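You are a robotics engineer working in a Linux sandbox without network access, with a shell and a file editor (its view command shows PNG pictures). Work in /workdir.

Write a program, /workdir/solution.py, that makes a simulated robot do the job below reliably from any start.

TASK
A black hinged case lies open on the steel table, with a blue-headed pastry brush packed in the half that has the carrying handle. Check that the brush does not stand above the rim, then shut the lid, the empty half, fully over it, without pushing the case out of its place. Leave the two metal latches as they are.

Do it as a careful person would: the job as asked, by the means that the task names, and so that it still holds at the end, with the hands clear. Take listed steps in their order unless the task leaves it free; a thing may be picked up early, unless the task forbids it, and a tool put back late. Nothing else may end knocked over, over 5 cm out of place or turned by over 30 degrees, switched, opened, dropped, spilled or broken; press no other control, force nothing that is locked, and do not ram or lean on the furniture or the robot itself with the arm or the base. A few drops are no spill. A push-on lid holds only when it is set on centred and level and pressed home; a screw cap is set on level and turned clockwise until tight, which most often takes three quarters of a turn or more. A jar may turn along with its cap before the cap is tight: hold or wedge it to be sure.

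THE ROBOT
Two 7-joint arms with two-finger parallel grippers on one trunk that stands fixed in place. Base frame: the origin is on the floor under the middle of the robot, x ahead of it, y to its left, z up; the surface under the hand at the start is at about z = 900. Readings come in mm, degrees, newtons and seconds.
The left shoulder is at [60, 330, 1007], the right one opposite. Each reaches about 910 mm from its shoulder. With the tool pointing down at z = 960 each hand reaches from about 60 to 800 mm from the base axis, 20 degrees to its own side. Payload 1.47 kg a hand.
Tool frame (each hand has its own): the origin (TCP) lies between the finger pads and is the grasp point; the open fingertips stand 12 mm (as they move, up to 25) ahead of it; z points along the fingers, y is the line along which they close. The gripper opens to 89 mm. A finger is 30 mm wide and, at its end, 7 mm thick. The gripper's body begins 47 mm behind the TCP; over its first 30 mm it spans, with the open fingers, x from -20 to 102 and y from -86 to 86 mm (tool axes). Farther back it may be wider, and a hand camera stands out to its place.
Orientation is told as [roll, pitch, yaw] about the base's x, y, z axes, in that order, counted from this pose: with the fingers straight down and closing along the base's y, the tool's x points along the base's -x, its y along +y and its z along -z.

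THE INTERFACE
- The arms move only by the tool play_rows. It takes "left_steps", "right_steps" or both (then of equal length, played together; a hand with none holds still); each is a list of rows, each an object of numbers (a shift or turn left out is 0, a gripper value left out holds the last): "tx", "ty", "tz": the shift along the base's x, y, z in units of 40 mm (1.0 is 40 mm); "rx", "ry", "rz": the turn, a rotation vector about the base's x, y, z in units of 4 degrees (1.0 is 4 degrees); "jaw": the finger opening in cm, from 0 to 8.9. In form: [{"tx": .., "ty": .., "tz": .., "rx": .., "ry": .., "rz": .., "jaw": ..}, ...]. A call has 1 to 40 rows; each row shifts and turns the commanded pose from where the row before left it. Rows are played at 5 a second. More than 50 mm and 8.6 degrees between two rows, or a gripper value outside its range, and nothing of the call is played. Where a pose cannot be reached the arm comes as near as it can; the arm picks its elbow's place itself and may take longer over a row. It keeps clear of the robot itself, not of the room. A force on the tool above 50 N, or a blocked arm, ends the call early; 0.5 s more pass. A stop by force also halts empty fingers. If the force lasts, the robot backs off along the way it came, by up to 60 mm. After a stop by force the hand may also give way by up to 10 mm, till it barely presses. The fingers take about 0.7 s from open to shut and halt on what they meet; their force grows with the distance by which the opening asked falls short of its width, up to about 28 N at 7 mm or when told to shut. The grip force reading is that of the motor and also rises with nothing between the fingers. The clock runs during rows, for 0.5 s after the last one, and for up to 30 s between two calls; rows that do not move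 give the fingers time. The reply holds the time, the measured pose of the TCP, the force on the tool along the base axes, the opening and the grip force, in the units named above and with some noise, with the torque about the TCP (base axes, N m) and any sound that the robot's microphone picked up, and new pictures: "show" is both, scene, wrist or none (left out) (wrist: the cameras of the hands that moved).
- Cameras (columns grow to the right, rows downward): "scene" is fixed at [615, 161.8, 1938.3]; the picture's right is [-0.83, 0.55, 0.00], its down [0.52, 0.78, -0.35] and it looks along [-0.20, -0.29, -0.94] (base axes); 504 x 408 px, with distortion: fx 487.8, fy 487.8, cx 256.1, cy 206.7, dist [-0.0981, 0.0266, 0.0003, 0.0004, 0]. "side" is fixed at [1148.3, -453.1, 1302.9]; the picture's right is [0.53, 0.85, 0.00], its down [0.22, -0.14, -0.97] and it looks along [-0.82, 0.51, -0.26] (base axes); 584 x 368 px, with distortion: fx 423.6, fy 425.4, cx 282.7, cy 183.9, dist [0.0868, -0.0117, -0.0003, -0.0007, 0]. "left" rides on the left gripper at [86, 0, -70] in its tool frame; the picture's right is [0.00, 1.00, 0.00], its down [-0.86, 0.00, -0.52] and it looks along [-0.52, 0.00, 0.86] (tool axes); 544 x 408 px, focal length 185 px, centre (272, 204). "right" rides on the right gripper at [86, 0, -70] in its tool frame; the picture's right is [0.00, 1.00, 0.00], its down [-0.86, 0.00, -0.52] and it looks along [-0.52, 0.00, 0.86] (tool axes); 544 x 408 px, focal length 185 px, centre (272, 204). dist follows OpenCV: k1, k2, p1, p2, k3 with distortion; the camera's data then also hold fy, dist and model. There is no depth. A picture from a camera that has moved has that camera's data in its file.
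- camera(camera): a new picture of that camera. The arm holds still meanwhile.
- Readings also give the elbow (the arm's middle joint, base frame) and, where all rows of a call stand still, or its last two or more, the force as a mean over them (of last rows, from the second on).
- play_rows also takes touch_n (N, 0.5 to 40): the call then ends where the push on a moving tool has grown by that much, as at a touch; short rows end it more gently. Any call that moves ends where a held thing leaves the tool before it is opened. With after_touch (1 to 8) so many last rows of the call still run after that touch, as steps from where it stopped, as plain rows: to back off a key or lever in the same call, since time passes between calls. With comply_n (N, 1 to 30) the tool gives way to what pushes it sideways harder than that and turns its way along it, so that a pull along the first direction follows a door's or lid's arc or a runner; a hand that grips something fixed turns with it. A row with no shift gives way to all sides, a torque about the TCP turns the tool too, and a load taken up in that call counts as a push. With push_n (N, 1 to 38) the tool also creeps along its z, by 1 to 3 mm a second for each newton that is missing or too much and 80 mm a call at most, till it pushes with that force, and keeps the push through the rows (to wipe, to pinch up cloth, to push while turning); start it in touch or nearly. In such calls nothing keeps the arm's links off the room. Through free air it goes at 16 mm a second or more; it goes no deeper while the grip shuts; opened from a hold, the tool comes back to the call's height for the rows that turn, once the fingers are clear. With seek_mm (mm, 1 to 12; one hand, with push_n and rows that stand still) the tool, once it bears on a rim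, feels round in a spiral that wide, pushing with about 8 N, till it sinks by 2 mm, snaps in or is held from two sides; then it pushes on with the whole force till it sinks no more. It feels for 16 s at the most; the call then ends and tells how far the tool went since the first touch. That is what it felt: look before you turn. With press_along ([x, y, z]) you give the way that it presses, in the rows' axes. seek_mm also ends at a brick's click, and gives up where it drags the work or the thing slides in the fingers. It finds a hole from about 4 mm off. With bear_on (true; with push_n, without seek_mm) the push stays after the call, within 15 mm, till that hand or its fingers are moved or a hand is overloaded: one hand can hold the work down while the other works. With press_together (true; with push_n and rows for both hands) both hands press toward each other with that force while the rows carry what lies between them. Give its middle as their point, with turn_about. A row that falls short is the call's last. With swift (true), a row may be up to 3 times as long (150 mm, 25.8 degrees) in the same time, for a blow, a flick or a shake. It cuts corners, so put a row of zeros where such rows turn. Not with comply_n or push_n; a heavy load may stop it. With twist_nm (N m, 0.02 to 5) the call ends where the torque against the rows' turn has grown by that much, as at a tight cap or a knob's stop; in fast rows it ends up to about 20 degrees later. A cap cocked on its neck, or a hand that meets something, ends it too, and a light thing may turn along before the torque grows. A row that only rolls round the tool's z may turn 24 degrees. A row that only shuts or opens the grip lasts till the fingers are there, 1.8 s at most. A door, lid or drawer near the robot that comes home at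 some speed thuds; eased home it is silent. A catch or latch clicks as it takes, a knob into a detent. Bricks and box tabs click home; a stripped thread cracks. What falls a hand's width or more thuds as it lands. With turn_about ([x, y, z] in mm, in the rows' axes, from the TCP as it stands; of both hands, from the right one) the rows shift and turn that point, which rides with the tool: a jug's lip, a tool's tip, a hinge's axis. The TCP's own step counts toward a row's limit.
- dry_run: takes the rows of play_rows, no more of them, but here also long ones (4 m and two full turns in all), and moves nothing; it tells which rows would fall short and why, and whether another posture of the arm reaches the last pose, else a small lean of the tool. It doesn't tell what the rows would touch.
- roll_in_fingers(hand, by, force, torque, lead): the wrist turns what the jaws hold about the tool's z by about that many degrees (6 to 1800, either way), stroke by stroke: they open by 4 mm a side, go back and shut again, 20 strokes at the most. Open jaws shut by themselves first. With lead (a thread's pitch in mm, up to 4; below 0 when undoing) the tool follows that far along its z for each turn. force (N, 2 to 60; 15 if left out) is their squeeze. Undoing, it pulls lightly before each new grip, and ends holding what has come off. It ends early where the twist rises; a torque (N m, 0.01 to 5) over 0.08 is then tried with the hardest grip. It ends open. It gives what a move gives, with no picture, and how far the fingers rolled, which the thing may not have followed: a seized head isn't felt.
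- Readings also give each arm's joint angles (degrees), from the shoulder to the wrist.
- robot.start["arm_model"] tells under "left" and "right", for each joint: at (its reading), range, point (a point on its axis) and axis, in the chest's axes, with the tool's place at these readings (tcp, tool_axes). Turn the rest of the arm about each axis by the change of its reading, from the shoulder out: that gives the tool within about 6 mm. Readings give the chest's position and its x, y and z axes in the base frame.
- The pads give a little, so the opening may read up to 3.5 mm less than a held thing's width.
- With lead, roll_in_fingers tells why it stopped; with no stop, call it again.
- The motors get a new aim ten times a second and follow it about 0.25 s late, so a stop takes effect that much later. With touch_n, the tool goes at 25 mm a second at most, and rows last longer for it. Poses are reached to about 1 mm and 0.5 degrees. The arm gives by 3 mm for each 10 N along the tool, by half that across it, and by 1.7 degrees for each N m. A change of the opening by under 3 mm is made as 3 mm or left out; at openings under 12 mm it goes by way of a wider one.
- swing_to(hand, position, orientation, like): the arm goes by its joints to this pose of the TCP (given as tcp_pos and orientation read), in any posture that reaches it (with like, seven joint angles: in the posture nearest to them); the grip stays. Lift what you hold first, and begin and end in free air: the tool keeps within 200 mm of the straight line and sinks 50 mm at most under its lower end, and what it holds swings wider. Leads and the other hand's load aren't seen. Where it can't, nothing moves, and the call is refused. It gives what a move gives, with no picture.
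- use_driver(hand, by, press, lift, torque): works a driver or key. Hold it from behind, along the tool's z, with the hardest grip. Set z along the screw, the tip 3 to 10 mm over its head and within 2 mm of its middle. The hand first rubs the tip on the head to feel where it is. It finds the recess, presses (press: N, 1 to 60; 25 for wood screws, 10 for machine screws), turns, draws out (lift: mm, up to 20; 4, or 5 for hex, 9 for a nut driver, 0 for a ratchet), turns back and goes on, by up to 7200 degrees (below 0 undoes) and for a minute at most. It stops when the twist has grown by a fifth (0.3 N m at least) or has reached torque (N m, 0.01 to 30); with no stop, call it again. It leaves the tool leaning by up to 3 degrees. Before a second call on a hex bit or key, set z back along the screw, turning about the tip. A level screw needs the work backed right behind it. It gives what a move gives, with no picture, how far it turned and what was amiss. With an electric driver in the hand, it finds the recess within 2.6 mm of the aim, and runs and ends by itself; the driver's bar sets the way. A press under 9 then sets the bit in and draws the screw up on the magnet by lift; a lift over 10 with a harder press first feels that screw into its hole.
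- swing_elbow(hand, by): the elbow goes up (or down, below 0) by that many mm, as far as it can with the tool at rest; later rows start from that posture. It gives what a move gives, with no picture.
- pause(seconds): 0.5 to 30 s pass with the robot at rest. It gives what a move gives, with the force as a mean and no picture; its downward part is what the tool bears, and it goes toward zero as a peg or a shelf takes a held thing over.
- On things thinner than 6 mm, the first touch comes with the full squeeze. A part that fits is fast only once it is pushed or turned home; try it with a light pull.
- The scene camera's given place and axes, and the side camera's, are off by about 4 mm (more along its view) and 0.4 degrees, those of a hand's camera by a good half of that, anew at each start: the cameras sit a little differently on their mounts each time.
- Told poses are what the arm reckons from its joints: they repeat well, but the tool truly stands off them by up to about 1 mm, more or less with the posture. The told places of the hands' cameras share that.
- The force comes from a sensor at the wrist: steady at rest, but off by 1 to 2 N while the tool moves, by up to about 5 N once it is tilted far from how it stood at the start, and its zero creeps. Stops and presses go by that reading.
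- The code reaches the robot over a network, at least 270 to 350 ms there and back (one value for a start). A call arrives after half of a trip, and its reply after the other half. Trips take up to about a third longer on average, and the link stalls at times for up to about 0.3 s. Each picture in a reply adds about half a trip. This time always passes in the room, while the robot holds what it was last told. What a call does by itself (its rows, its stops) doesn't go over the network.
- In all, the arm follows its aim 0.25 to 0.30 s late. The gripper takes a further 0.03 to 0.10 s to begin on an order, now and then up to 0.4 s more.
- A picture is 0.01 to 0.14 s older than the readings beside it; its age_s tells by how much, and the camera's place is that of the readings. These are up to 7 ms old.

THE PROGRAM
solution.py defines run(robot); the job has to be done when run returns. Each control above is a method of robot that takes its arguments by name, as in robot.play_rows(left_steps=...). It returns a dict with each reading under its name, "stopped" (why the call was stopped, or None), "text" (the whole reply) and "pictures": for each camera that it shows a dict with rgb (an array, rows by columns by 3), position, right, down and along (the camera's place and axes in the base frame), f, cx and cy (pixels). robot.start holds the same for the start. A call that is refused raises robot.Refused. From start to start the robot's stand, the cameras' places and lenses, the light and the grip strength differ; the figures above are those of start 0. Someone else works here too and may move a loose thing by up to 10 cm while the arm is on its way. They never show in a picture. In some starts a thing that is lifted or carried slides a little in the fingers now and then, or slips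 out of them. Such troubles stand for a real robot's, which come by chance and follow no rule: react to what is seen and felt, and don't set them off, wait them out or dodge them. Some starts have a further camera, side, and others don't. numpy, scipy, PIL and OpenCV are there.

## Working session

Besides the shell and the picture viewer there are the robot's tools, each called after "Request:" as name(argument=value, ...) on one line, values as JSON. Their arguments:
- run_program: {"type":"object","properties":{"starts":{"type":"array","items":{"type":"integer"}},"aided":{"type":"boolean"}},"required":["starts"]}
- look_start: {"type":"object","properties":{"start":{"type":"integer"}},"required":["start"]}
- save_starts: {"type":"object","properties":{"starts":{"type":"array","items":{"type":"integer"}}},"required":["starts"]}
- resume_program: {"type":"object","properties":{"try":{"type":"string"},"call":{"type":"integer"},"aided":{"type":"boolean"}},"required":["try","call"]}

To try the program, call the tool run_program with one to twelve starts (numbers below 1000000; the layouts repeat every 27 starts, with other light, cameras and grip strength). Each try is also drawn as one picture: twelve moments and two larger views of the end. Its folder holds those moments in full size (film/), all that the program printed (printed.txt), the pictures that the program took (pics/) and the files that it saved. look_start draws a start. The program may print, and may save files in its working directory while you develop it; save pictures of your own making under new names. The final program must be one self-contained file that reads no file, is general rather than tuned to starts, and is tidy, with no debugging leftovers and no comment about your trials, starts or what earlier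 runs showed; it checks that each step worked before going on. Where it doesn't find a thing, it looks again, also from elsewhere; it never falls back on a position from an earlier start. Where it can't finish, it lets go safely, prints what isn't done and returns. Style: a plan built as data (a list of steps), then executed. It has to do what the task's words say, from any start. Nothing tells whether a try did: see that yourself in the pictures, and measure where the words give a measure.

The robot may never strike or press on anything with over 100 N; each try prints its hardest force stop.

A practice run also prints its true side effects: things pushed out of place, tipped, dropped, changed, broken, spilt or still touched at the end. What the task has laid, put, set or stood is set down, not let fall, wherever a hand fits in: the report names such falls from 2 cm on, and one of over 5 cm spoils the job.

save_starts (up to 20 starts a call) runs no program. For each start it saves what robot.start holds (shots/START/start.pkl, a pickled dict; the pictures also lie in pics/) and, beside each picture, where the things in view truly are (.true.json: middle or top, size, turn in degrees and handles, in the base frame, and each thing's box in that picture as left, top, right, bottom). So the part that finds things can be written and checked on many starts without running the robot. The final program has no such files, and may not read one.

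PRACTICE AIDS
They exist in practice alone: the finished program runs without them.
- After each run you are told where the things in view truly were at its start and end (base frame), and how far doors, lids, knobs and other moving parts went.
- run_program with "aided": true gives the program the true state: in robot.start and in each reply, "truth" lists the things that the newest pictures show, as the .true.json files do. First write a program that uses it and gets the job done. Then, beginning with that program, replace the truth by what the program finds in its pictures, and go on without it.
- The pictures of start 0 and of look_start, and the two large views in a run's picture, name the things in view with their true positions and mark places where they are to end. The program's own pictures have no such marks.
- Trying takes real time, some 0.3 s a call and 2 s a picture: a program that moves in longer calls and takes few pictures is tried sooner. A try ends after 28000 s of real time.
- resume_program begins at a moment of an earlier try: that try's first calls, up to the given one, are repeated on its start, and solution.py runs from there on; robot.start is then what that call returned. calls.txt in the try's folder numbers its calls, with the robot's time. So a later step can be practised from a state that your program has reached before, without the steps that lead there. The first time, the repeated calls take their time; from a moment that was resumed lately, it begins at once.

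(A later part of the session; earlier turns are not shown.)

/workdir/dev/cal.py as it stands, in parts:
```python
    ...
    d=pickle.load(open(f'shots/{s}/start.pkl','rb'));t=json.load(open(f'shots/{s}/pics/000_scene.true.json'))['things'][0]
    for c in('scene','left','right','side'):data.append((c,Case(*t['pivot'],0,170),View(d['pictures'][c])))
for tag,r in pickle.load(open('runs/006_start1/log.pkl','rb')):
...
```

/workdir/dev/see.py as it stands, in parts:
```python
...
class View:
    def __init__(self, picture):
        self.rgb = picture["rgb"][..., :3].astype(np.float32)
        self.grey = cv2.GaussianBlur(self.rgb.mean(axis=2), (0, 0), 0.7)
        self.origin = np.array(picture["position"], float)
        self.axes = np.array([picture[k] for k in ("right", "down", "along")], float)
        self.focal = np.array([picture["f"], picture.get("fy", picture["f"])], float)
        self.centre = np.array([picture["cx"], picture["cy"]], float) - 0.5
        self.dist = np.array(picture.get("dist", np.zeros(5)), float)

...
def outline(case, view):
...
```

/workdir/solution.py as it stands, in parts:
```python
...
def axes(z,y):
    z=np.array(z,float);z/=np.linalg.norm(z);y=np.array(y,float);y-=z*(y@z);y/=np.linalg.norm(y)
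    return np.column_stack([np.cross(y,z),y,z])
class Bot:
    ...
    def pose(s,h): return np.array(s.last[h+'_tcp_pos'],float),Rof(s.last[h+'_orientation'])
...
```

View /workdir/dev/a.png

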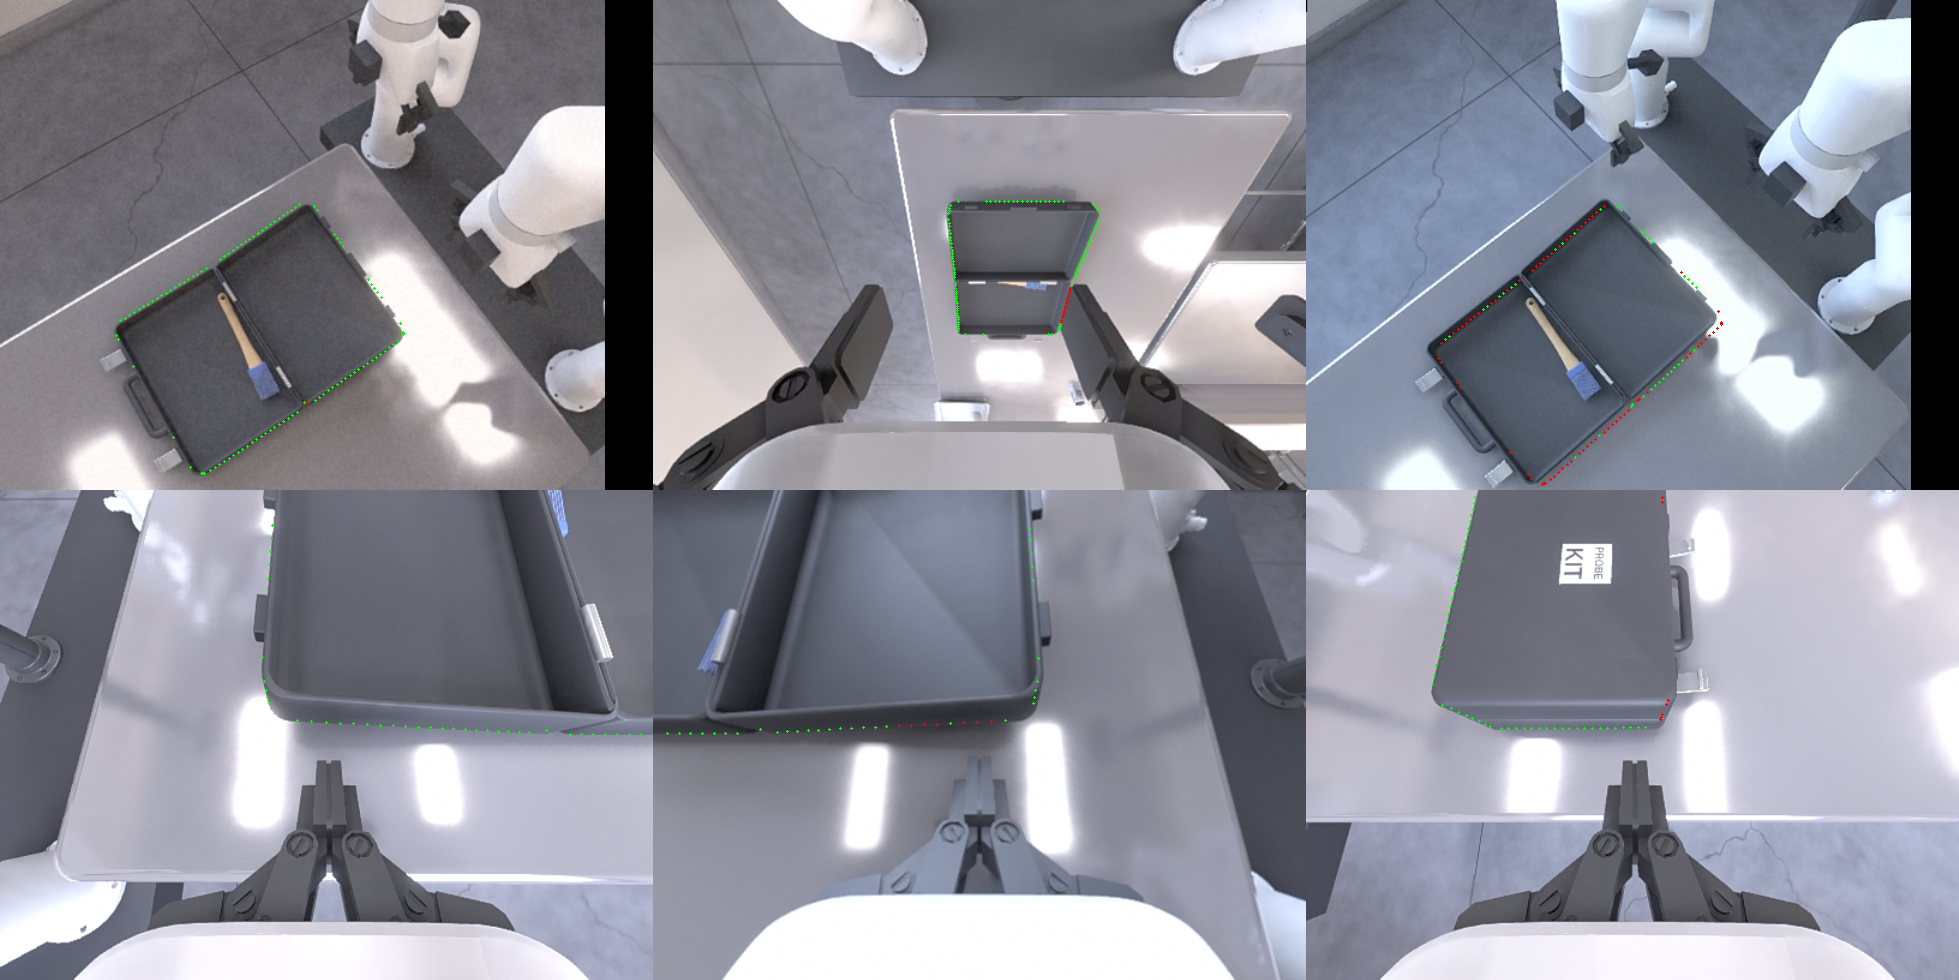

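```bash
cd /workdir; cat > dev/core.py <<'E'
"""Shut an open hinged case over the pastry brush that is packed in it.

The lid is held between the closed fingertips of both hands, by the outside of its two side
walls, so that it can be carried all the way home with no finger under its rim.

Case frame: origin in the middle of the hinge, x toward the carrying handle, y along the
hinge, z up.  The lid's frame is the same when the lid is shut.  Units: mm, degrees, newtons.
"""
from dataclasses import astuple, dataclass, replace
from typing import Callable

import cv2
import numpy as np
from scipy.ndimage import map_coordinates
from scipy.optimize import least_squares
from scipy.spatial.transform import Rotation

# The table, the case and the brush.
TABLE_Z = 900.0
BACK, FRONT, HALF_WIDTH = -1.0, 209.0, 149.5
BASE_DEPTH, LID_DEPTH = 43.0, 35.0
CORNER, BEVEL = 14.0, 4.0
LID_OPEN, LID_UPRIGHT, LID_BALANCED, LID_SHUT_WITHIN = 170.0, 85.0, 75.0, 2.5
BRUSH_LENGTH, BRUSH_THICKNESS = 206.0, 11.0

# The hands.
HANDS = {"left": 1.0, "right": -1.0}
FINGERS_DOWN = Rotation.from_matrix(np.diag([-1.0, 1.0, -1.0]))
TIP = np.array([15.0, 0.0, 24.0])          # the edge of the shut fingertips that bears on the lid
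GRIP_RADII = (175.0, 150.0, 125.0)         # distances from the hinge, best first
SQUEEZE, SQUEEZE_LOST = 14.0, 3.5
GIVE = 0.3                                 # mm of arm travel for each newton
LOOKOUTS = ((400.0, 230.0, 1200.0), (540.0, 290.0, 1200.0), (330.0, 330.0, 1260.0))
CLEAR_Z = 1200.0                           # fingertips at this height clear even an upright lid
ATTEMPTS = 4


class Fault(Exception):
    """A step did not work; the job may be taken up again after a fresh look."""


class Impasse(Exception):
    """The job cannot be finished."""


# ---------------------------------------------------------------- the case and its shape

@dataclass(frozen=True)
class Case:
    x: float
    y: float
    z: float
    yaw: float
    lid: float

    @property
    def hinge(self):
        return np.array([self.x, self.y, self.z])

    def turn(self, on_lid=False):
        return Rotation.from_euler("yz", [-self.lid if on_lid else 0.0, self.yaw], degrees=True)

    def place(self, points, on_lid=False):
        """Base-frame places of points given in the case's frame, or in the lid's."""
        return self.turn(on_lid).apply(points) + self.hinge

    def moved_from(self, other):
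        """How far the corners of the packed half lie from where they were."""
        return np.linalg.norm(self.place(RIM) - other.place(RIM), axis=1).max()


def ring(z, inset=0.0):
    """A level, round-cornered section of either half."""
    x0, x1, y = BACK + CORNER, FRONT - CORNER, HALF_WIDTH - CORNER
    return np.array([[cx + (CORNER - inset) * np.cos(a), cy + (CORNER - inset) * np.sin(a), z]
                     for k, (cx, cy) in enumerate([(x1, y), (x0, y), (x0, -y), (x1, -y)])
                     for a in np.radians(90 * k + np.linspace(0, 90, 4))])


def shell(depth):
    return np.vstack([ring(0.0), ring(depth - np.sign(depth) * BEVEL), ring(depth, BEVEL)])


def fitting(length, ys, zs):
    return np.array([[x, y, z] for x in (FRONT, FRONT + length) for y in ys for z in zs], float)


RIM = ring(0.0)
# Convex parts as (corners, on the lid).  The fittings only hide stretches of the halves' outline.
HALVES = [(shell(-BASE_DEPTH), False), (shell(LID_DEPTH), True)]
FITTINGS = [(fitting(14, (-29, 29), (1, 9)), True),
            (fitting(12, (83, 117), (5, 19)), True), (fitting(12, (-117, -83), (5, 19)), True),
            (fitting(38, (-62, 62), (-21, -5)), False),
            (fitting(45, (84, 116), (-22, -8)), False), (fitting(45, (-116, -84), (-22, -8)), False)]


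# ---------------------------------------------------------------- seeing

class View:
    """One picture with its camera.  doubt is how far (mm) its calibration may shift things."""

    def __init__(self, name, picture):
        self.name = name
        self.doubt = 2.0 if name in HANDS else 9.0
        self.rgb = picture["rgb"][..., :3].astype(np.float32)
        self.grey = cv2.GaussianBlur(self.rgb.mean(axis=2), (0, 0), 0.7)
        self.origin = np.array(picture["position"], float)
        self.axes = np.array([picture[k] for k in ("right", "down", "along")], float)
        self.focal = np.array([picture["f"], picture.get("fy", picture["f"])], float)
        self.centre = np.array([picture["cx"], picture["cy"]], float) - 0.5
        self.dist = np.array(picture.get("dist", np.zeros(5)), float)
        self.shift = np.zeros(3)

    def local(self, points):
        return (points - self.origin - self.shift) @ self.axes.T

    def project(self, points):
        local = self.local(points)
        x, y = np.moveaxis(local[..., :2] / np.maximum(local[..., 2:], 1.0), -1, 0)
        k1, k2, p1, p2, k3 = self.dist
        r2 = np.minimum(x * x + y * y, 1.5)
        gain = 1 + r2 * (k1 + r2 * (k2 + r2 * k3))
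        bent = np.stack([x * gain + 2 * p1 * x * y + p2 * (r2 + 2 * x * x),
                         y * gain + 2 * p2 * x * y + p1 * (r2 + 2 * y * y)], axis=-1)
        return bent * self.focal + self.centre

    def brightness(self, pixels):
        return map_coordinates(self.grey, [pixels[..., 1], pixels[..., 0]], order=1, cval=np.nan)

    def covered_by(self, points):
        """Mask of the pixels that the convex hull of these points covers."""
        mask = np.zeros(self.grey.shape, np.uint8)
        hull = cv2.convexHull(self.project(points).clip(-5000, 5000).round().astype(np.int32))
        return cv2.fillConvexPoly(mask, hull, 1) > 0


@dataclass
class Outline:
    """Points on the case's outline in one view, and the edges found near them."""
    points: np.ndarray
    on_lid: np.ndarray
    normals: np.ndarray = None
    scale: np.ndarray = None
    edges: np.ndarray = None
    found: np.ndarray = None

    def places(self, case):
        return np.where(self.on_lid[:, None], case.place(self.points, True), case.place(self.points))

    def misses(self, case, view):
        return ((view.project(self.places(case)) - self.edges) * self.normals).sum(axis=1) * self.scale


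def trace_outline(case, view, reach):
    """Where the dark case meets its brighter ground, within reach (mm) of the expected outline."""
    parts = HALVES + FITTINGS
    corners = [view.project(case.place(*part)).astype(np.float32) for part in parts]
    hulls = [cv2.convexHull(c, returnPoints=False)[:, 0] for c in corners]
    height, width = view.grey.shape
    samples = []
    for k, (shape, on_lid) in enumerate(HALVES):
        others = [c[hull] for m, (c, hull) in enumerate(zip(corners, hulls)) if m != k]
        for a, b in zip(shape[hulls[k]], shape[np.roll(hulls[k], -1)]):
            count = int(np.linalg.norm(b - a) // 9)
            if count == 0:
                continue
            points = a + np.outer((np.arange(count) + 0.5) / count, b - a)
            places = case.place(points, on_lid)
            pixels = view.project(places)
            along = view.project(case.place(points + 0.01 * (b - a), on_lid)) - pixels
            normals = along[:, ::-1] * [1, -1] / (np.linalg.norm(along, axis=1, keepdims=True) + 1e-9)
            for point, pixel, normal, depth in zip(points, pixels, normals, view.local(places)[:, 2]):
                if (depth > 60 and 4 < pixel[0] < width - 5 and 4 < pixel[1] < height - 5
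                        and all(cv2.pointPolygonTest(o, tuple(pixel + normal), True) < -1.5 for o in others)):
                    samples.append((point, on_lid, normal, depth / view.focal[0], pixel))
    if not samples:
        return None
    points, on_lid, normals, scale, pixels = map(np.array, zip(*samples))

    span = np.maximum(reach / scale, 2.0)
    offsets = np.arange(-np.ceil(span.max()) - 2, np.ceil(span.max()) + 2.1, 0.5)
    across = pixels[:, None] + offsets[None, :, None] * normals[:, None]
    tangents = normals[:, None, ::-1] * [1, -1]
    profile = np.mean([view.brightness(across + s * tangents) for s in (-1.5, 0.0, 1.5)], axis=0)
    rise = np.nan_to_num(profile[:, 4:] - profile[:, :-4])
    contrast = np.nan_to_num(rise / (profile[:, 4:] + profile[:, :-4] + 10))[:, 1:-1]
    before, here, after, offsets = rise[:, :-2], rise[:, 1:-1], rise[:, 2:], offsets[3:-3]
    contrast[(here < before) | (here <= after) | (np.abs(offsets) > span[:, None])] = 0
    best = np.arange(len(points)), contrast.argmax(axis=1)
    bend = np.minimum(before[best] - 2 * here[best] + after[best], -1e-6)
    offset = offsets[best[1]] + 0.25 * ((before[best] - after[best]) / bend).clip(-1, 1)
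    return Outline(points, on_lid, normals, scale, pixels + offset[:, None] * normals, contrast[best] > 0.04)


def fit_case(case, views, reaches=(24, 14, 8, 5, 4)):
    """Fit the case's place and lid angle to the views.  Gives it with the share of outline met."""
    for view in views:
        view.shift = np.zeros(3)
    doubts = np.repeat([view.doubt for view in views], 3)

    def unpack(values):
        for view, shift in zip(views, values[5:].reshape(-1, 3)):
            view.shift = shift
        return Case(*values[:5])

    def residuals(values, outlines, spread):
        trial = unpack(values)
        misses = np.concatenate([o.misses(trial, v)[o.found] / (spread * max(1.0, o.scale.mean() / 1.5))
                                 for v, o in outlines])
        robust = np.sign(misses) * np.sqrt(np.log1p(misses ** 2)) * 0.5
        return np.concatenate([robust, values[5:] / doubts,
                               [np.arcsinh((trial.z - TABLE_Z - BASE_DEPTH) / 2.0), (trial.lid - case.lid) / 30]])

    values = np.concatenate([astuple(case), np.zeros(len(doubts))])
    for reach in reaches:
        outlines = [(v, o) for v in views if (o := trace_outline(unpack(values), v, reach)) is not None]
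        if sum(o.found.sum() for _, o in outlines) < 30:
            return case, 0.0
        values = least_squares(residuals, values, args=(outlines, max(1.0, reach / 4)), max_nfev=12).x
    case = unpack(values)
    met = np.concatenate([o.found & (np.abs(o.misses(case, v)) < 1.5 + o.scale) for v, o in outlines])
    on_lid = np.concatenate([o.on_lid for _, o in outlines])
    return case, min(met.mean(), met[on_lid].mean() if on_lid.any() else 0.0)


def search_open_case(view, cell=5.0):
    """The dark oblong of the open case in a view, as (x, y, yaw) of its middle."""
    xs, ys = np.arange(100, 1100, cell), np.arange(-600, 600, cell)
    level = TABLE_Z + BASE_DEPTH + 10
    grid = np.stack([*np.meshgrid(xs, ys), np.full((len(ys), len(xs)), level)], axis=-1)
    shade = cv2.GaussianBlur(np.log(view.brightness(view.project(grid)) + 8), (0, 0), 1.5)
    shade[view.local(grid)[..., 2] < 60] = np.nan
    dy, dx = np.nan_to_num(np.gradient(shade))
    strength = np.hypot(dx, dy) + 0.06
    outflow = np.gradient(dx / strength, axis=1) + np.gradient(dy / strength, axis=0)
    u, v = np.meshgrid(*[np.arange(-54, 55) * cell] * 2)
    best = (-np.inf,)
    for yaw in np.arange(-90, 90, 3):
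        c, s = np.cos(np.radians(yaw)), np.sin(np.radians(yaw))
        oblong = (np.abs(c * u + s * v) < FRONT) & (np.abs(c * v - s * u) < HALF_WIDTH)
        scores = cv2.filter2D(outflow, -1, oblong.astype(float), borderType=cv2.BORDER_CONSTANT)
        row, column = np.unravel_index(scores.argmax(), scores.shape)
        best = max(best, (scores[row, column], xs[column], ys[row], yaw))
    return best[1:]


def brush_colours(case, view):
    """Masks of the blue and of the wood-coloured pixels, judged against the case's own tint."""
    rgb = cv2.GaussianBlur(view.rgb, (0, 0), 0.8) + 6
    inside = view.covered_by(case.place(RIM))
    if inside.sum() < 200:
        return np.zeros_like(inside), np.zeros_like(inside)
    tint = np.log(rgb[..., 2] / rgb[..., 0])
    tint -= np.median(tint[inside])
    light = rgb.max(axis=2) > 1.25 * np.median(rgb.max(axis=2)[inside])
    return light & (tint > 0.25), light & (tint < -0.25)


def brush_pixels_in(case, views):
    return sum((np.logical_or(*brush_colours(case, v)) & v.covered_by(case.place(RIM))).sum() for v in views)


def find_open_case(views):
    """Search the views for the open case; its packed half is the one that shows the brush."""
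    fits = []
    for view in views:
        x, y, yaw = search_open_case(view)
        ways = [Case(x, y, TABLE_Z + BASE_DEPTH, yaw + turn, LID_OPEN) for turn in (0.0, 180.0)]
        fits.append(fit_case(max(ways, key=lambda way: brush_pixels_in(way, views)), views))
    return max(fits, key=lambda fit: fit[1])


def brush_ends_in(case, view):
    """Pixels of the head's end and of the handle's end, or None if the brush is not in view."""
    blue, wood = brush_colours(case, view)
    near = view.covered_by(case.place(np.vstack([ring(0.0), ring(30.0)])))
    joined = cv2.dilate((blue | wood).astype(np.uint8), np.ones((5, 5), np.uint8))
    count, labels = cv2.connectedComponents(joined)
    heads, handles = (np.bincount(labels[mask & near], minlength=count) for mask in (blue, wood))
    label = np.minimum(heads, handles).argmax()
    if min(heads[label], handles[label]) < 20:
        return None
    head, handle = (np.argwhere(mask & (labels == label))[:, ::-1].astype(float) for mask in (blue, wood))
    axis = head.mean(axis=0) - handle.mean(axis=0)
    axis /= np.linalg.norm(axis)
    return np.array([pixels.mean(axis=0) + axis * np.percentile((pixels - pixels.mean(axis=0)) @ axis, share)
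                     for pixels, share in ((head, 99), (handle, 1))])


def locate_brush(case, views):
    """Both ends of the brush in the case's frame, from the views that agree on them, or None."""
    sightings = [(v, ends) for v in views if (ends := brush_ends_in(case, v)) is not None]
    choices = [sightings] + [sightings[:k] + sightings[k + 1:] for k in range(len(sightings))]
    for chosen in choices:
        if len(chosen) < 2:
            continue

        def misses(values):
            places = case.place(values.reshape(2, 3))
            return np.concatenate([(v.project(places) - ends).ravel() for v, ends in chosen])

        fit = least_squares(misses, np.array([FRONT / 2, 50, -20, FRONT / 2, -50, -20]))
        ends = fit.x.reshape(2, 3)
        if np.abs(fit.fun).max() < 4 and abs(np.linalg.norm(ends[0] - ends[1]) - BRUSH_LENGTH) < 25:
            return ends
    return None


# ---------------------------------------------------------------- moving

def hand_pose(hand, tip, yaw=0.0):
    """TCP pose with the fingertips at tip, slanted down and inward, leaning forward when far out."""
    side = HANDS[hand]
    lean = np.clip(0.08 * (tip[0] - 450.0), -10.0, 35.0)
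    turn = Rotation.from_euler("zxyz", [90 * side, -45 * side, -lean, yaw], degrees=True) * FINGERS_DOWN
    return np.asarray(tip, float) - turn.apply(TIP), turn


def to_rows(start, path):
    rows = []
    for (p0, r0), (p1, r1) in zip([start] + path, path):
        step = [*(p1 - p0) / 40, *(r1 * r0.inv()).as_rotvec(degrees=True) / 4]
        rows.append({**dict(zip(("tx", "ty", "tz", "rx", "ry", "rz"), map(float, step))), "jaw": 0.0})
    return rows


class Arms:
    """Both arms, moved together, with the fingers shut."""

    def __init__(self, robot):
        self.robot = robot
        self.reply = robot.start
        self.aim = self.measured()

    def measured(self):
        return {hand: (np.array(self.reply[f"{hand}_tcp_pos"], float),
                       Rotation.from_euler("xyz", self.reply[f"{hand}_orientation"], degrees=True) * FINGERS_DOWN)
                for hand in HANDS}

    def tips(self):
        return {hand: position + turn.apply(TIP) for hand, (position, turn) in self.measured().items()}

    def forces(self):
        return {hand: np.array(self.reply[f"{hand}_force"], float) for hand in HANDS}

    def views(self):
        return [View(name, picture) for name, picture in self.reply["pictures"].items()]

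    def steps(self, path):
        return {f"{hand}_steps": to_rows(self.aim[hand], [poses[hand] for poses in path]) for hand in HANDS}

    def follow(self, path, look=False, **options):
        """Play a list of two-hand poses and come to rest.  True if the last one was reached."""
        path = path + [path[-1]] * 3
        for first in range(0, len(path), 40):
            part = path[first:first + 40]
            show = {"show": "both"} if look and first + 40 >= len(path) else {}
            self.reply = self.robot.play_rows(**self.steps(part), **show, **options)
            self.aim = part[-1]
            if self.reply["stopped"] or "out of reach" in self.reply["text"]:
                self.aim = self.measured()
                return False
        return True

    def move(self, goal, stride=30.0, **options):
        """Go straight to a two-hand pose."""
        shifts = {hand: goal[hand][0] - self.aim[hand][0] for hand in HANDS}
        turns = {hand: (goal[hand][1] * self.aim[hand][1].inv()).as_rotvec() for hand in HANDS}
        count = int(np.ceil(max(1.0, *(np.linalg.norm(shift) / stride for shift in shifts.values()),
                                *(np.degrees(np.linalg.norm(turn)) / 7 for turn in turns.values()))))
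        return self.follow([{hand: (position + shifts[hand] * k / count,
                                    Rotation.from_rotvec(turns[hand] * k / count) * turn)
                             for hand, (position, turn) in self.aim.items()}
                            for k in range(1, count + 1)], **options)

    def can_reach(self, path):
        return "short" not in self.robot.dry_run(**self.steps(path))["text"]

    def rise(self):
        """Lift both hands to the clear height, drawing them back where they are far out."""
        return self.move({hand: hand_pose(hand, [min(x, 560.0), y, max(z, CLEAR_Z)])
                          for hand, (x, y, z) in self.tips().items()})


# ---------------------------------------------------------------- the job

class Job:
    """The steps of the job, and what they have found out so far."""

    def __init__(self, robot):
        self.arms = Arms(robot)
        self.case = None            # as last seen
        self.brush_checked = False
        self.radius = GRIP_RADII[0]
        self.angle = None           # the lid angle at which the hands stand
        self.gaps = None            # of each fingertip from its wall, as commanded; below 0 it presses
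        self.unloaded = None        # the force readings with the hands free
        self.holding = False

    def at_lid(self, angle, gaps, above=0.0):
        """Both hands beside the lid's side walls, with the lid at this angle."""
        case = replace(self.case, lid=angle)
        gaps = gaps if isinstance(gaps, dict) else dict.fromkeys(HANDS, gaps)
        return {hand: hand_pose(hand, case.place([self.radius, side * (HALF_WIDTH + gaps[hand]), LID_DEPTH / 2 - 1],
                                                 on_lid=True) + [0, 0, above], case.yaw)
                for hand, side in HANDS.items()}

    def over_case(self, x, y, z):
        """Both hands to either side of the case, at this place in its frame and at its mirror image."""
        return {hand: hand_pose(hand, self.case.place([x, side * y, z]), self.case.yaw)
                for hand, side in HANDS.items()}

    def loads(self):
        """The force on each hand, in the case's frame."""
        return {hand: self.case.turn().inv().apply(force - self.unloaded[hand])
                for hand, force in self.arms.forces().items()}

    def presses(self):
        return {hand: HANDS[hand] * load[1] for hand, load in self.loads().items()}

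    def go(self, goal, **options):
        if not self.arms.move(goal, **options):
            raise Fault(f"a move fell short: {self.arms.reply['stopped'] or 'out of reach'}")

    def look_from(self, goal, **options):
        """Move, and find the case again near where it was.  Gives how far it has moved."""
        self.go(goal, look=True, **options)
        views = self.arms.views()
        case, met = fit_case(self.case, views)
        if met < 0.5:
            raise Fault("the case is no longer where it was")
        moved, self.case = case.moved_from(self.case), case
        return views, moved

    def find_case(self):
        for x, y, z in LOOKOUTS:
            self.go({hand: hand_pose(hand, [x, side * y, z]) for hand, side in HANDS.items()}, look=True)
            views = self.arms.views()
            fits = [find_open_case(views)]
            if self.case is not None:
                fits += [fit_case(replace(self.case, lid=lid), views) for lid in (0.0, self.case.lid)]
            case, met = max(fits, key=lambda fit: fit[1])
            if met >= 0.55:
                self.case = replace(case, yaw=(case.yaw + 180) % 360 - 180)
                if abs(self.case.yaw) > 45:
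                    raise Impasse("the case is turned so far that the hands cannot take both sides of its lid")
                return
        raise Impasse("the case was not found")

    def judge_brush(self, views):
        """True if the brush is seen to lie in the packed half, False if it is not seen well."""
        ends = locate_brush(self.case, views)
        if ends is None:
            return False
        below = -ends[:, 2].max() - BRUSH_THICKNESS / 2
        if below < 0:
            raise Impasse(f"the brush stands {-below:.0f} mm above the rim")
        if ends[:, 0].min() < BACK - 5 or ends[:, 0].max() > FRONT + 5 or np.abs(ends[:, 1]).max() > HALF_WIDTH + 5:
            raise Impasse("the brush does not lie within the half with the handle")
        print(f"The top of the brush is {below:.0f} mm below the rim.")
        return True

    def check_brush(self):
        for place in ((30.0, 175.0, 210.0), (90.0, 165.0, 170.0), (10.0, 120.0, 250.0)):
            views, _ = self.look_from(self.over_case(*place))
            if self.judge_brush(views):
                self.brush_checked = True
                return
        raise Fault("the brush was not seen well enough to tell its height")

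    def choose_grip(self):
        for self.radius in GRIP_RADII:
            if self.arms.can_reach([self.at_lid(self.case.lid, 30.0, 70.0)]
                                   + [self.at_lid(angle, 0.0) for angle in np.linspace(self.case.lid, -3.0, 24)]
                                   + [self.at_lid(0.0, 30.0)]):
                return
        raise Impasse("the hands cannot reach along the lid's whole way")

    def reach_beside_lid(self):
        for _ in range(3):
            if self.look_from(self.at_lid(self.case.lid, 30.0, 70.0))[1] < 8:
                break
        else:
            raise Fault("the case does not lie still")
        if self.look_from(self.at_lid(self.case.lid, 25.0), stride=5.0, touch_n=6.0)[1] > 12:
            raise Fault("the case was moved while the hands came down")
        self.angle = self.case.lid

    def take_hold(self):
        self.gaps = dict.fromkeys(HANDS, 5.0)
        self.go(self.at_lid(self.angle, 12.0), stride=8.0)
        self.unloaded = self.arms.forces()
        while True:
            self.go(self.at_lid(self.angle, self.gaps), stride=2.0)
            loose = [hand for hand, press in self.presses().items() if press < 2.0]
            if not loose:
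                break
            for hand in loose:
                self.gaps[hand] -= 1.5
            if min(self.gaps.values()) < -9:
                raise Fault("the fingertips did not meet the lid's walls")
        if sum(self.gaps.values()) > 6:
            raise Fault("the fingertips met something wider than the lid")
        for _ in range(6):
            self.gaps = self.corrected_gaps()
            self.go(self.at_lid(self.angle, self.gaps), stride=1.0)
            if min(self.presses().values()) > 0.75 * SQUEEZE:
                self.holding = True
                return
        raise Fault("the squeeze on the lid did not build up")

    def corrected_gaps(self):
        """Gaps that restore the squeeze, and ease any net sideways push on the case."""
        presses = self.presses()
        mean = np.mean(list(presses.values()))
        closing = np.clip(GIVE * (SQUEEZE - mean), -2.0, 2.0)
        return {hand: self.gaps[hand] - closing + 0.3 * GIVE * (presses[hand] - mean) for hand in HANDS}

    def carry(self, goal, pace=2.5):
        """Turn the held lid to an angle, checking and correcting the squeeze every so often."""
        stages = np.linspace(self.angle, goal, int(np.ceil(abs(goal - self.angle) / 22)) + 1)
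        for start, end in zip(stages, stages[1:]):
            old, new = self.gaps, self.corrected_gaps()
            shares = np.linspace(0, 1, int(np.ceil(abs(end - start) / pace)) + 1)[1:]
            reached = self.arms.follow([self.at_lid(start + share * (end - start),
                                                    {h: old[h] + share * (new[h] - old[h]) for h in HANDS})
                                        for share in shares])
            self.gaps = new
            self.angle = end if reached else self.angle_of_hands()
            if min(self.presses().values()) < SQUEEZE_LOST:
                self.holding = False
                raise Fault("the lid slipped from between the hands")
            if not reached:
                raise Fault("the lid's swing was stopped")

    def angle_of_hands(self):
        x, _, z = self.case.turn().inv().apply(np.mean(list(self.arms.tips().values()), axis=0) - self.case.hinge)
        return np.degrees(np.arctan2(z, x) - np.arctan2(LID_DEPTH / 2 - 1, self.radius) + np.pi / 2) % 360 - 90

    def raise_lid(self):
        self.carry(LID_UPRIGHT)
        self.go(self.arms.aim, look=True)
        views = self.arms.views()
        seen, met = fit_case(replace(self.case, lid=self.angle), views)
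        print("DBG upright", seen, met)
        self.judge_brush(views)

    def lower_lid(self):
        self.carry(12.0)
        self.carry(4.0, pace=1.0)

    def ease_home(self):
        """Lower the lid in small steps until the hands feel that the rim bears it."""
        hanging = sum(load[2] for load in self.loads().values())
        while self.angle > -6:
            self.carry(self.angle - 0.7, pace=0.35)
            if sum(load[2] for load in self.loads().values()) - hanging > 6:
                return
        raise Fault("the lid was not felt to come home")

    def let_go(self):
        self.holding = False
        self.go(self.at_lid(self.angle, 3.0), stride=1.5)
        self.go(self.at_lid(self.angle, 28.0), stride=8.0)

    def confirm_shut(self):
        before = self.case
        self.case = replace(before, lid=0.0)
        for place in ((130.0, 185.0, 110.0), (60.0, 185.0, 160.0)):
            self.go(self.over_case(*place), look=True)
            case, met = fit_case(self.case, self.arms.views())
            print("DBG shut", case, met)
            if met >= 0.5 and abs(case.lid) < LID_SHUT_WITHIN:
                print(f"The lid is shut ({case.lid:.1f} degrees); the case moved {case.moved_from(before):.0f} mm.")
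                return
        raise Fault("the lid is not seen to be shut")

    def withdraw(self):
        self.arms.rise()

    def retreat(self):
        """Set a held lid down the way that it would fall, let go and lift the hands clear."""
        if self.holding:
            try:
                self.carry(self.case.lid if self.angle > LID_BALANCED else 0.0, pace=1.5)
            except Fault as fault:
                print(f"While setting the lid down: {fault}.")
            self.holding = False
        if self.case is not None:
            outward = self.case.turn().apply([0.0, 25.0, 0.0])
            self.arms.move({hand: (position + HANDS[hand] * outward, turn)
                            for hand, (position, turn) in self.arms.aim.items()}, stride=4.0)
        self.arms.rise()


@dataclass(frozen=True)
class Step:
    name: str
    act: Callable
    needed: Callable = lambda job: True


def lid_is_back(job):
    return job.case.lid > LID_UPRIGHT


def lid_is_not_shut(job):
    return job.case.lid >= LID_SHUT_WITHIN


PLAN = [
    Step("find the case", Job.find_case),
    Step("check that the brush is below the rim", Job.check_brush, lid_is_back),
    Step("choose where to hold the lid", Job.choose_grip, lid_is_not_shut),
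    Step("reach beside the lid", Job.reach_beside_lid, lid_is_not_shut),
    Step("take hold of the lid", Job.take_hold, lid_is_not_shut),
    Step("raise the lid and look at the brush again", Job.raise_lid, lid_is_back),
    Step("lower the lid", Job.lower_lid, lid_is_not_shut),
    Step("ease the lid home", Job.ease_home, lid_is_not_shut),
    Step("let go of the lid", Job.let_go, lid_is_not_shut),
    Step("confirm that the lid is shut", Job.confirm_shut),
    Step("take the hands away", Job.withdraw),
]


def run(robot):
    job = Job(robot)
    for _ in range(ATTEMPTS):
        try:
            for step in PLAN:
                if step.needed(job):
                    step.act(job)
                    print("DBG", step.name, job.case, job.angle, job.gaps)
            print("Done: the lid is shut over the brush and the hands are clear.")
            return
        except (Fault, Impasse, robot.Refused) as trouble:
            print(f"Could not {step.name}: {trouble}.")
            job.retreat()
            if isinstance(trouble, Impasse):
                break
    print("Not done: " + "; ".join(s.name for s in PLAN[PLAN.index(step):-1]) + ".")
E
cat > dev/wrap.py <<'E'

_run=run
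class _Log:
    def __init__(s,r):
        s.r=r;s.start=r.start;s.Refused=r.Refused;s.log=[];s.f=open('trace.txt','w')
    def __getattr__(s,n):
        f=getattr(s.r,n)
        def g(**k):
            L=f(**k)
            if n=='dry_run': print('dry',L['text'][:400],file=s.f);return L
            tr=[(t['now'],t['pivot']) for t in L.get('truth',[]) if 'lid' in t['name']]
            if L.get('pictures'): s.log.append(L)
            print(L['t'],*[f"{h[0]} {L[h+'_tcp_pos']} F{L[h+'_force']} j4 {L[h+'_joint angles'][3]}" for h in HANDS],tr or '',(L['stopped'] or '')[:90],[l[:150] for l in L['text'].split('\n') if not l.startswith(('t:','left_','right_','chest','stopped','left joints','right joints'))] or '',file=s.f,flush=True)
            return L
        return g
def run(robot):
    import pickle
    r=_Log(robot)
    try:_run(r)
    finally: pickle.dump(r.log,open('log.pkl','wb'))
E
cat > dev/t0.py <<'E'
import sys;sys.path.insert(0,'dev')
from core import *
import pickle,json,time
for h in HANDS: p,R=hand_pose(h,[450,0,1000]);print(h,p.round(1),R.as_matrix().T.round(2).tolist())
for s in range(0,40,3):
    d=pickle.load(open(f'shots/{s}/start.pkl','rb'));t=json.load(open(f'shots/{s}/pics/000_scene.true.json'))['things'][0]
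    V=[View(c,d['pictures'][c]) for c in('scene','left','right')];t0=time.time()
    c,m=find_open_case(V)
    print(s,(c.hinge-t['pivot']).round(1),round(c.yaw,1),round(c.lid,1),round(m,2),round(time.time()-t0,1),[tuple(map(int,search_open_case(v))) for v in V])
E
python3 dev/t0.py; cat dev/core.py dev/wrap.py > solution.py
```

```text
Traceback (most recent call last):
  File "/workdir/dev/t0.py", line 4, in <module>
    for h in HANDS: p,R=hand_pose(h,[450,0,1000]);print(h,p.round(1),R.as_matrix().T.round(2).tolist())
                        ~~~~~~~~~^^^^^^^^^^^^^^^^
  File "/workdir/dev/core.py", line 315, in hand_pose
    turn = Rotation.from_euler("zxyz", [90 * side, -45 * side, -lean, yaw], degrees=True) * FINGERS_DOWN
           ~~~~~~~~~~~~~~~~~~~^^^^^^^^^^^^^^^^^^^^^^^^^^^^^^^^^^^^^^^^^^^^^^^^^^^^^^^^^^^
  File "scipy/spatial/transform/_rotation.pyx", line 1413, in scipy.spatial.transform._rotation.Rotation.from_euler
ValueError: Expected axis specification to be a non-empty string of upto 3 characters, got zxyz
```

```bash
cd /workdir; python3 - <<'E'
s=open('dev/core.py').read()
s=s.replace('''    turn = Rotation.from_euler("zxyz", [90 * side, -45 * side, -lean, yaw], degrees=True) * FINGERS_DOWN
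''','''    slant = Rotation.from_euler("zx", [90 * side, -45 * side], degrees=True)
    turn = Rotation.from_euler("yz", [-lean, yaw], degrees=True) * slant * FINGERS_DOWN
''')
open('dev/core.py','w').write(s)
E
python3 dev/t0.py; cat dev/core.py dev/wrap.py > solution.py
```

```text
left [ 450.    27.6 1006.4] [[-0.0, -0.71, 0.71], [-1.0, 0.0, -0.0], [0.0, -0.71, -0.71]]
right [ 450.   -27.6 1006.4] [[-0.0, 0.71, 0.71], [1.0, 0.0, 0.0], [0.0, 0.71, -0.71]]
0 [ 0.1 -0.3 -2.2] -0.1 170.8 0.92 3.6 [(565, -65, 0), (555, -70, 0), (555, -75, 0)]
3 [-4.7 -1.4 -0.4] 0.0 170.0 0.78 3.1 [(560, -85, 0), (555, -60, 3), (550, -70, 0)]
6 [-0.8  0.1 -0.7] 0.1 170.4 0.91 4.2 [(565, -70, 0), (555, -60, 3), (550, -70, 0)]
9 [-0.5  2.6 -0.2] 0.3 170.4 0.94 4.0 [(565, -70, 0), (555, -70, 0), (555, -70, -3)]
12 [-3.6  1.2 -3.6] 0.3 170.3 0.93 4.5 [(560, -15, 3), (550, -10, 3), (550, -20, 0)]
15 [-5.2 -0.8  0.6] -0.2 170.0 0.94 3.7 [(560, 30, -3), (550, 30, 0), (550, 30, 0)]
18 [-4.8 -0.9  0.2] 0.2 170.2 0.77 5.0 [(560, -35, 0), (550, -15, 3), (550, -20, 0)]
21 [-4.3  3.  -6.6] 0.1 169.8 0.91 5.2 [(560, 30, 0), (545, 30, 0), (550, 25, -3)]
24 [-2.8  2.2 -3.9] 0.2 170.0 0.89 5.4 [(560, -20, 0), (550, -20, 0), (545, -20, 0)]
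27 [-3.3  1.6 -3.6] 0.1 169.9 0.93 3.6 [(560, -70, 0), (550, -65, 0), (550, -70, 0)]
30 [-0.6 -0.4 -2.4] -0.0 170.2 0.93 4.2 [(560, -70, 0), (555, -60, 3), (555, -70, 0)]
33 [-4.3  2.8 -1.7] 0.3 170.3 0.78 4.4 [(550, -80, 0), (550, -75, 0), (550, -70, 0)]
36 [-4.7  1.3  1.4] 0.5 170.7 0.77 4.8 [(560, -65, 3), (550, -75, 0), (550, -70, 0)]
39 [-2.5  0.5 -1.1] 0.1 170.2 0.92 4.2 [(560, -20, 0), (555, -20, 3), (550, -20, 0)]
```

Request:
run_program(starts=[0,2,4], aided=true)

```text
start 0: the program ran to its end; ended at 97 s after 31 calls; force stops 0; side effects: none; picture: runs/007_start0/film.png
truly, at the start (base frame, mm): thermometer case lid middle [457.0, -70.0, 929.0], turned to 170.0 degrees (shut 0.0, open 170.0)
truly, at the end (base frame, mm): thermometer case lid middle [672.0, -71.0, 975.0], turned to -0.0 degrees (shut 0.0, open 170.0); pastry brush middle [592.0, -73.0, 909.0], turned 84.0 degrees; thermometer case middle [688.0, -71.0, 923.0], turned 1.0 degrees; rear case latch middle [802.0, -172.0, 927.0], turned to 80.0 degrees (shut 0.0, open 80.0); front case latch middle [804.0, 28.0, 927.0], turned to 80.0 degrees (shut 0.0, open 80.0)
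truly, parts that move: thermometer case lid turns from 0 (shut) to 170 (open) degrees: 170 at the start, -0 to 170 on the way, -0 at the end; front case latch turns from 0 (shut) to 80 (open) degrees: 80 at the start, 80 to 80 on the way, 80 at the end; rear case latch turns from 0 (shut) to 80 (open) degrees: 80 at the start, 80 to 80 on the way, 80 at the end
.float64(941.0385674297796), yaw=np.float64(-0.21076841194549137), lid=np.float64(170.96177942103918)) 170.96177942103918 {'left': np.float64(-4.802331999657438), 'right': np.float64(-4.85527219908874)}
DBG upright Case(x=np.float64(559.9659531271636), y=np.float64(-71.5144116553622), z=np.float64(939.1143884775212), yaw=np.float64(-0.0681788511786232), lid=np.float64(84.90205063350336)) 0.78839590443686
DBG raise the lid and look at the brush again Case(x=np.float64(563.1958472946507), y=np.float64(-70.75215210934452), z=np.float64(941.0385674297796), yaw=np.float64(-0.21076841194549137), lid=np.float64(170.96177942103918)) 85.0 {'left': np.float64(-7.3576483414168266), 'right': np.float64(-7.587210373252749)}
DBG lower the lid Case(x=np.float64(563.1958472946507), y=np.float64(-70.75215210934452), z=np.float64(941.0385674297796), yaw=np.float64(-0.21076841194549137), lid=np.float64(170.96177942103918)) 4.0 {'left': np.float64(-12.244169578449945), 'right': np.float64(-12.701610427379503)}
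DBG ease the lid home Case(x=np.float64(563.1958472946507), y=np.float64(-70.75215210934452), z=np.float64(941.0385674297796), yaw=np.float64(-0.21076841194549137), lid=np.float64(170.96177942103918)) 1.1999999999999997 {'left': np.float64(-13.656945244238507), 'right': np.float64(-14.085664693648337)}
DBG let go of the lid Case(x=np.float64(563.1958472946507), y=np.float64(-70.75215210934452), z=np.float64(941.0385674297796), yaw=np.float64(-0.21076841194549137), lid=np.float64(170.96177942103918)) 1.1999999999999997 {'left': np.float64(-13.656945244238507), 'right': np.float64(-14.085664693648337)}
DBG shut Case(x=np.float64(564.4185779944218), y=np.float64(-70.96152881162375), z=np.float64(948.659072069974), yaw=np.float64(-0.5856472663816553), lid=np.float64(0.7667297682550758)) 0.8951612903225806
The lid is shut (0.8 degrees); the case moved 8 mm.
DBG confirm that the lid is shut Case(x=np.float64(563.1958472946507), y=np.float64(-70.75215210934452), z=np.float64(941.0385674297796), yaw=np.float64(-0.21076841194549137), lid=0.0) 1.1999999999999997 {'left': np.float64(-13.656945244238507), 'right': np.float64(-14.085664693648337)}
DBG take the hands away Case(x=np.float64(563.1958472946507), y=np.float64(-70.75215210934452), z=np.float64(941.0385674297796), yaw=np.float64(-0.21076841194549137), lid=0.0) 1.1999999999999997 {'left': np.float64(-13.656945244238507), 'right': np.float64(-14.085664693648337)}
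Done: the lid is shut over the brush and the hands are clear.

start 2: the program ran to its end; ended at 116 s after 43 calls; force stops 0; side effects: none; picture: runs/007_start2/film.png
truly, at the start (base frame, mm): thermometer case lid middle [456.0, 30.0, 929.0], turned to 170.0 degrees (shut 0.0, open 170.0); pastry brush middle [589.0, 28.0, 909.0], turned 84.0 degrees
truly, at the end (base frame, mm): thermometer case lid middle [672.0, 36.0, 975.0], turned to -0.0 degrees (shut 0.0, open 170.0); pastry brush middle [593.0, 33.0, 909.0], turned 85.0 degrees; thermometer case middle [688.0, 36.0, 923.0], turned 3.0 degrees; rear case latch middle [805.0, -62.0, 927.0], turned to 80.0 degrees (shut 0.0, open 80.0); front case latch middle [802.0, 138.0, 927.0], turned to 80.0 degrees (shut 0.0, open 80.0)
truly, parts that move: thermometer case lid turns from 0 (shut) to 170 (open) degrees: 170 at the start, -0 to 170 on the way, -0 at the end; rear case latch turns from 0 (shut) to 80 (open) degrees: 80 at the start, 80 to 80 on the way, 80 at the end; front case latch turns from 0 (shut) to 80 (open) degrees: 80 at the start, 80 to 80 on the way, 80 at the end
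 of the lid Case(x=np.float64(566.4105512992408), y=np.float64(40.62461989542129), z=np.float64(943.7454442705845), yaw=np.float64(0.343952495297889), lid=np.float64(169.54364310053435)) 169.54364310053435 {'left': np.float64(-10.67618101914272), 'right': np.float64(0.14500370726987585)}
DBG upright Case(x=np.float64(559.886419465489), y=np.float64(38.86934317463553), z=np.float64(937.9110696752799), yaw=np.float64(0.33867100560399593), lid=np.float64(86.2841020533638)) 0.815068493150685
DBG raise the lid and look at the brush again Case(x=np.float64(566.4105512992408), y=np.float64(40.62461989542129), z=np.float64(943.7454442705845), yaw=np.float64(0.343952495297889), lid=np.float64(169.54364310053435)) 85.0 {'left': np.float64(-13.362397429861174), 'right': np.float64(-2.039382889093481)}
DBG lower the lid Case(x=np.float64(566.4105512992408), y=np.float64(40.62461989542129), z=np.float64(943.7454442705845), yaw=np.float64(0.343952495297889), lid=np.float64(169.54364310053435)) 4.0 {'left': np.float64(-17.705389052522342), 'right': np.float64(-6.705450204416381)}
DBG ease the lid home Case(x=np.float64(566.4105512992408), y=np.float64(40.62461989542129), z=np.float64(943.7454442705845), yaw=np.float64(0.343952495297889), lid=np.float64(169.54364310053435)) -3.0 {'left': np.float64(-19.448422561908664), 'right': np.float64(-9.482654650474137)}
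DBG let go of the lid Case(x=np.float64(566.4105512992408), y=np.float64(40.62461989542129), z=np.float64(943.7454442705845), yaw=np.float64(0.343952495297889), lid=np.float64(169.54364310053435)) -3.0 {'left': np.float64(-19.448422561908664), 'right': np.float64(-9.482654650474137)}
DBG shut Case(x=np.float64(566.0583648241621), y=np.float64(36.24793638946847), z=np.float64(947.2787717607047), yaw=np.float64(0.8258916364578197), lid=np.float64(0.25046456590775995)) 0.9491525423728814
The lid is shut (0.3 degrees); the case moved 6 mm.
DBG confirm that the lid is shut Case(x=np.float64(566.4105512992408), y=np.float64(40.62461989542129), z=np.float64(943.7454442705845), yaw=np.float64(0.343952495297889), lid=0.0) -3.0 {'left': np.float64(-19.448422561908664), 'right': np.float64(-9.482654650474137)}
DBG take the hands away Case(x=np.float64(566.4105512992408), y=np.float64(40.62461989542129), z=np.float64(943.7454442705845), yaw=np.float64(0.343952495297889), lid=0.0) -3.0 {'left': np.float64(-19.448422561908664), 'right': np.float64(-9.482654650474137)}
Done: the lid is shut over the brush and the hands are clear.

start 4: the program ran to its end; ended at 106 s after 37 calls; force stops 0; side effects: none; picture: runs/007_start4/film.png
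truly, at the start (base frame, mm): thermometer case lid middle [456.0, -20.0, 929.0], turned to 170.0 degrees (shut 0.0, open 170.0); pastry brush middle [589.0, -22.0, 909.0], turned 84.0 degrees
truly, at the end (base frame, mm): thermometer case lid middle [673.0, -19.0, 975.0], turned to -0.0 degrees (shut 0.0, open 170.0); pastry brush middle [593.0, -21.0, 909.0], turned 84.0 degrees; thermometer case middle [689.0, -19.0, 923.0], turned 2.0 degrees; rear case latch middle [804.0, -119.0, 927.0], turned to 80.0 degrees (shut 0.0, open 80.0); front case latch middle [804.0, 81.0, 927.0], turned to 80.0 degrees (shut 0.0, open 80.0)
truly, parts that move: thermometer case lid turns from 0 (shut) to 170 (open) degrees: 170 at the start, -0 to 170 on the way, -0 at the end; front case latch turns from 0 (shut) to 80 (open) degrees: 80 at the start, 80 to 80 on the way, 80 at the end; rear case latch turns from 0 (shut) to 80 (open) degrees: 80 at the start, 80 to 80 on the way, 80 at the end
691848144585), yaw=np.float64(-0.13775102851606583), lid=np.float64(170.25449739534534)) 170.25449739534534 {'left': np.float64(-9.15856760324792), 'right': np.float64(-0.29231221719651346)}
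DBG upright Case(x=np.float64(559.8794505088323), y=np.float64(-17.56651636218813), z=np.float64(940.4161306852754), yaw=np.float64(-0.49882312670790846), lid=np.float64(84.28454150816664)) 0.8484848484848485
DBG raise the lid and look at the brush again Case(x=np.float64(566.6451124941387), y=np.float64(-14.130575134434869), z=np.float64(943.1691848144585), yaw=np.float64(-0.13775102851606583), lid=np.float64(170.25449739534534)) 85.0 {'left': np.float64(-11.841722755603495), 'right': np.float64(-3.190319938702426)}
DBG lower the lid Case(x=np.float64(566.6451124941387), y=np.float64(-14.130575134434869), z=np.float64(943.1691848144585), yaw=np.float64(-0.13775102851606583), lid=np.float64(170.25449739534534)) 4.0 {'left': np.float64(-17.118627780000573), 'right': np.float64(-8.564731664630756)}
DBG ease the lid home Case(x=np.float64(566.6451124941387), y=np.float64(-14.130575134434869), z=np.float64(943.1691848144585), yaw=np.float64(-0.13775102851606583), lid=np.float64(170.25449739534534)) -0.9000000000000001 {'left': np.float64(-19.48712679446623), 'right': np.float64(-11.417108764212117)}
DBG let go of the lid Case(x=np.float64(566.6451124941387), y=np.float64(-14.130575134434869), z=np.float64(943.1691848144585), yaw=np.float64(-0.13775102851606583), lid=np.float64(170.25449739534534)) -0.9000000000000001 {'left': np.float64(-19.48712679446623), 'right': np.float64(-11.417108764212117)}
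DBG shut Case(x=np.float64(566.6358762870254), y=np.float64(-18.782451693737116), z=np.float64(945.5697910564521), yaw=np.float64(-0.2529412893650193), lid=np.float64(0.15033862498136819)) 0.9491525423728814
The lid is shut (0.2 degrees); the case moved 6 mm.
DBG confirm that the lid is shut Case(x=np.float64(566.6451124941387), y=np.float64(-14.130575134434869), z=np.float64(943.1691848144585), yaw=np.float64(-0.13775102851606583), lid=0.0) -0.9000000000000001 {'left': np.float64(-19.48712679446623), 'right': np.float64(-11.417108764212117)}
DBG take the hands away Case(x=np.float64(566.6451124941387), y=np.float64(-14.130575134434869), z=np.float64(943.1691848144585), yaw=np.float64(-0.13775102851606583), lid=0.0) -0.9000000000000001 {'left': np.float64(-19.48712679446623), 'right': np.float64(-11.417108764212117)}
Done: the lid is shut over the brush and the hands are clear.
```

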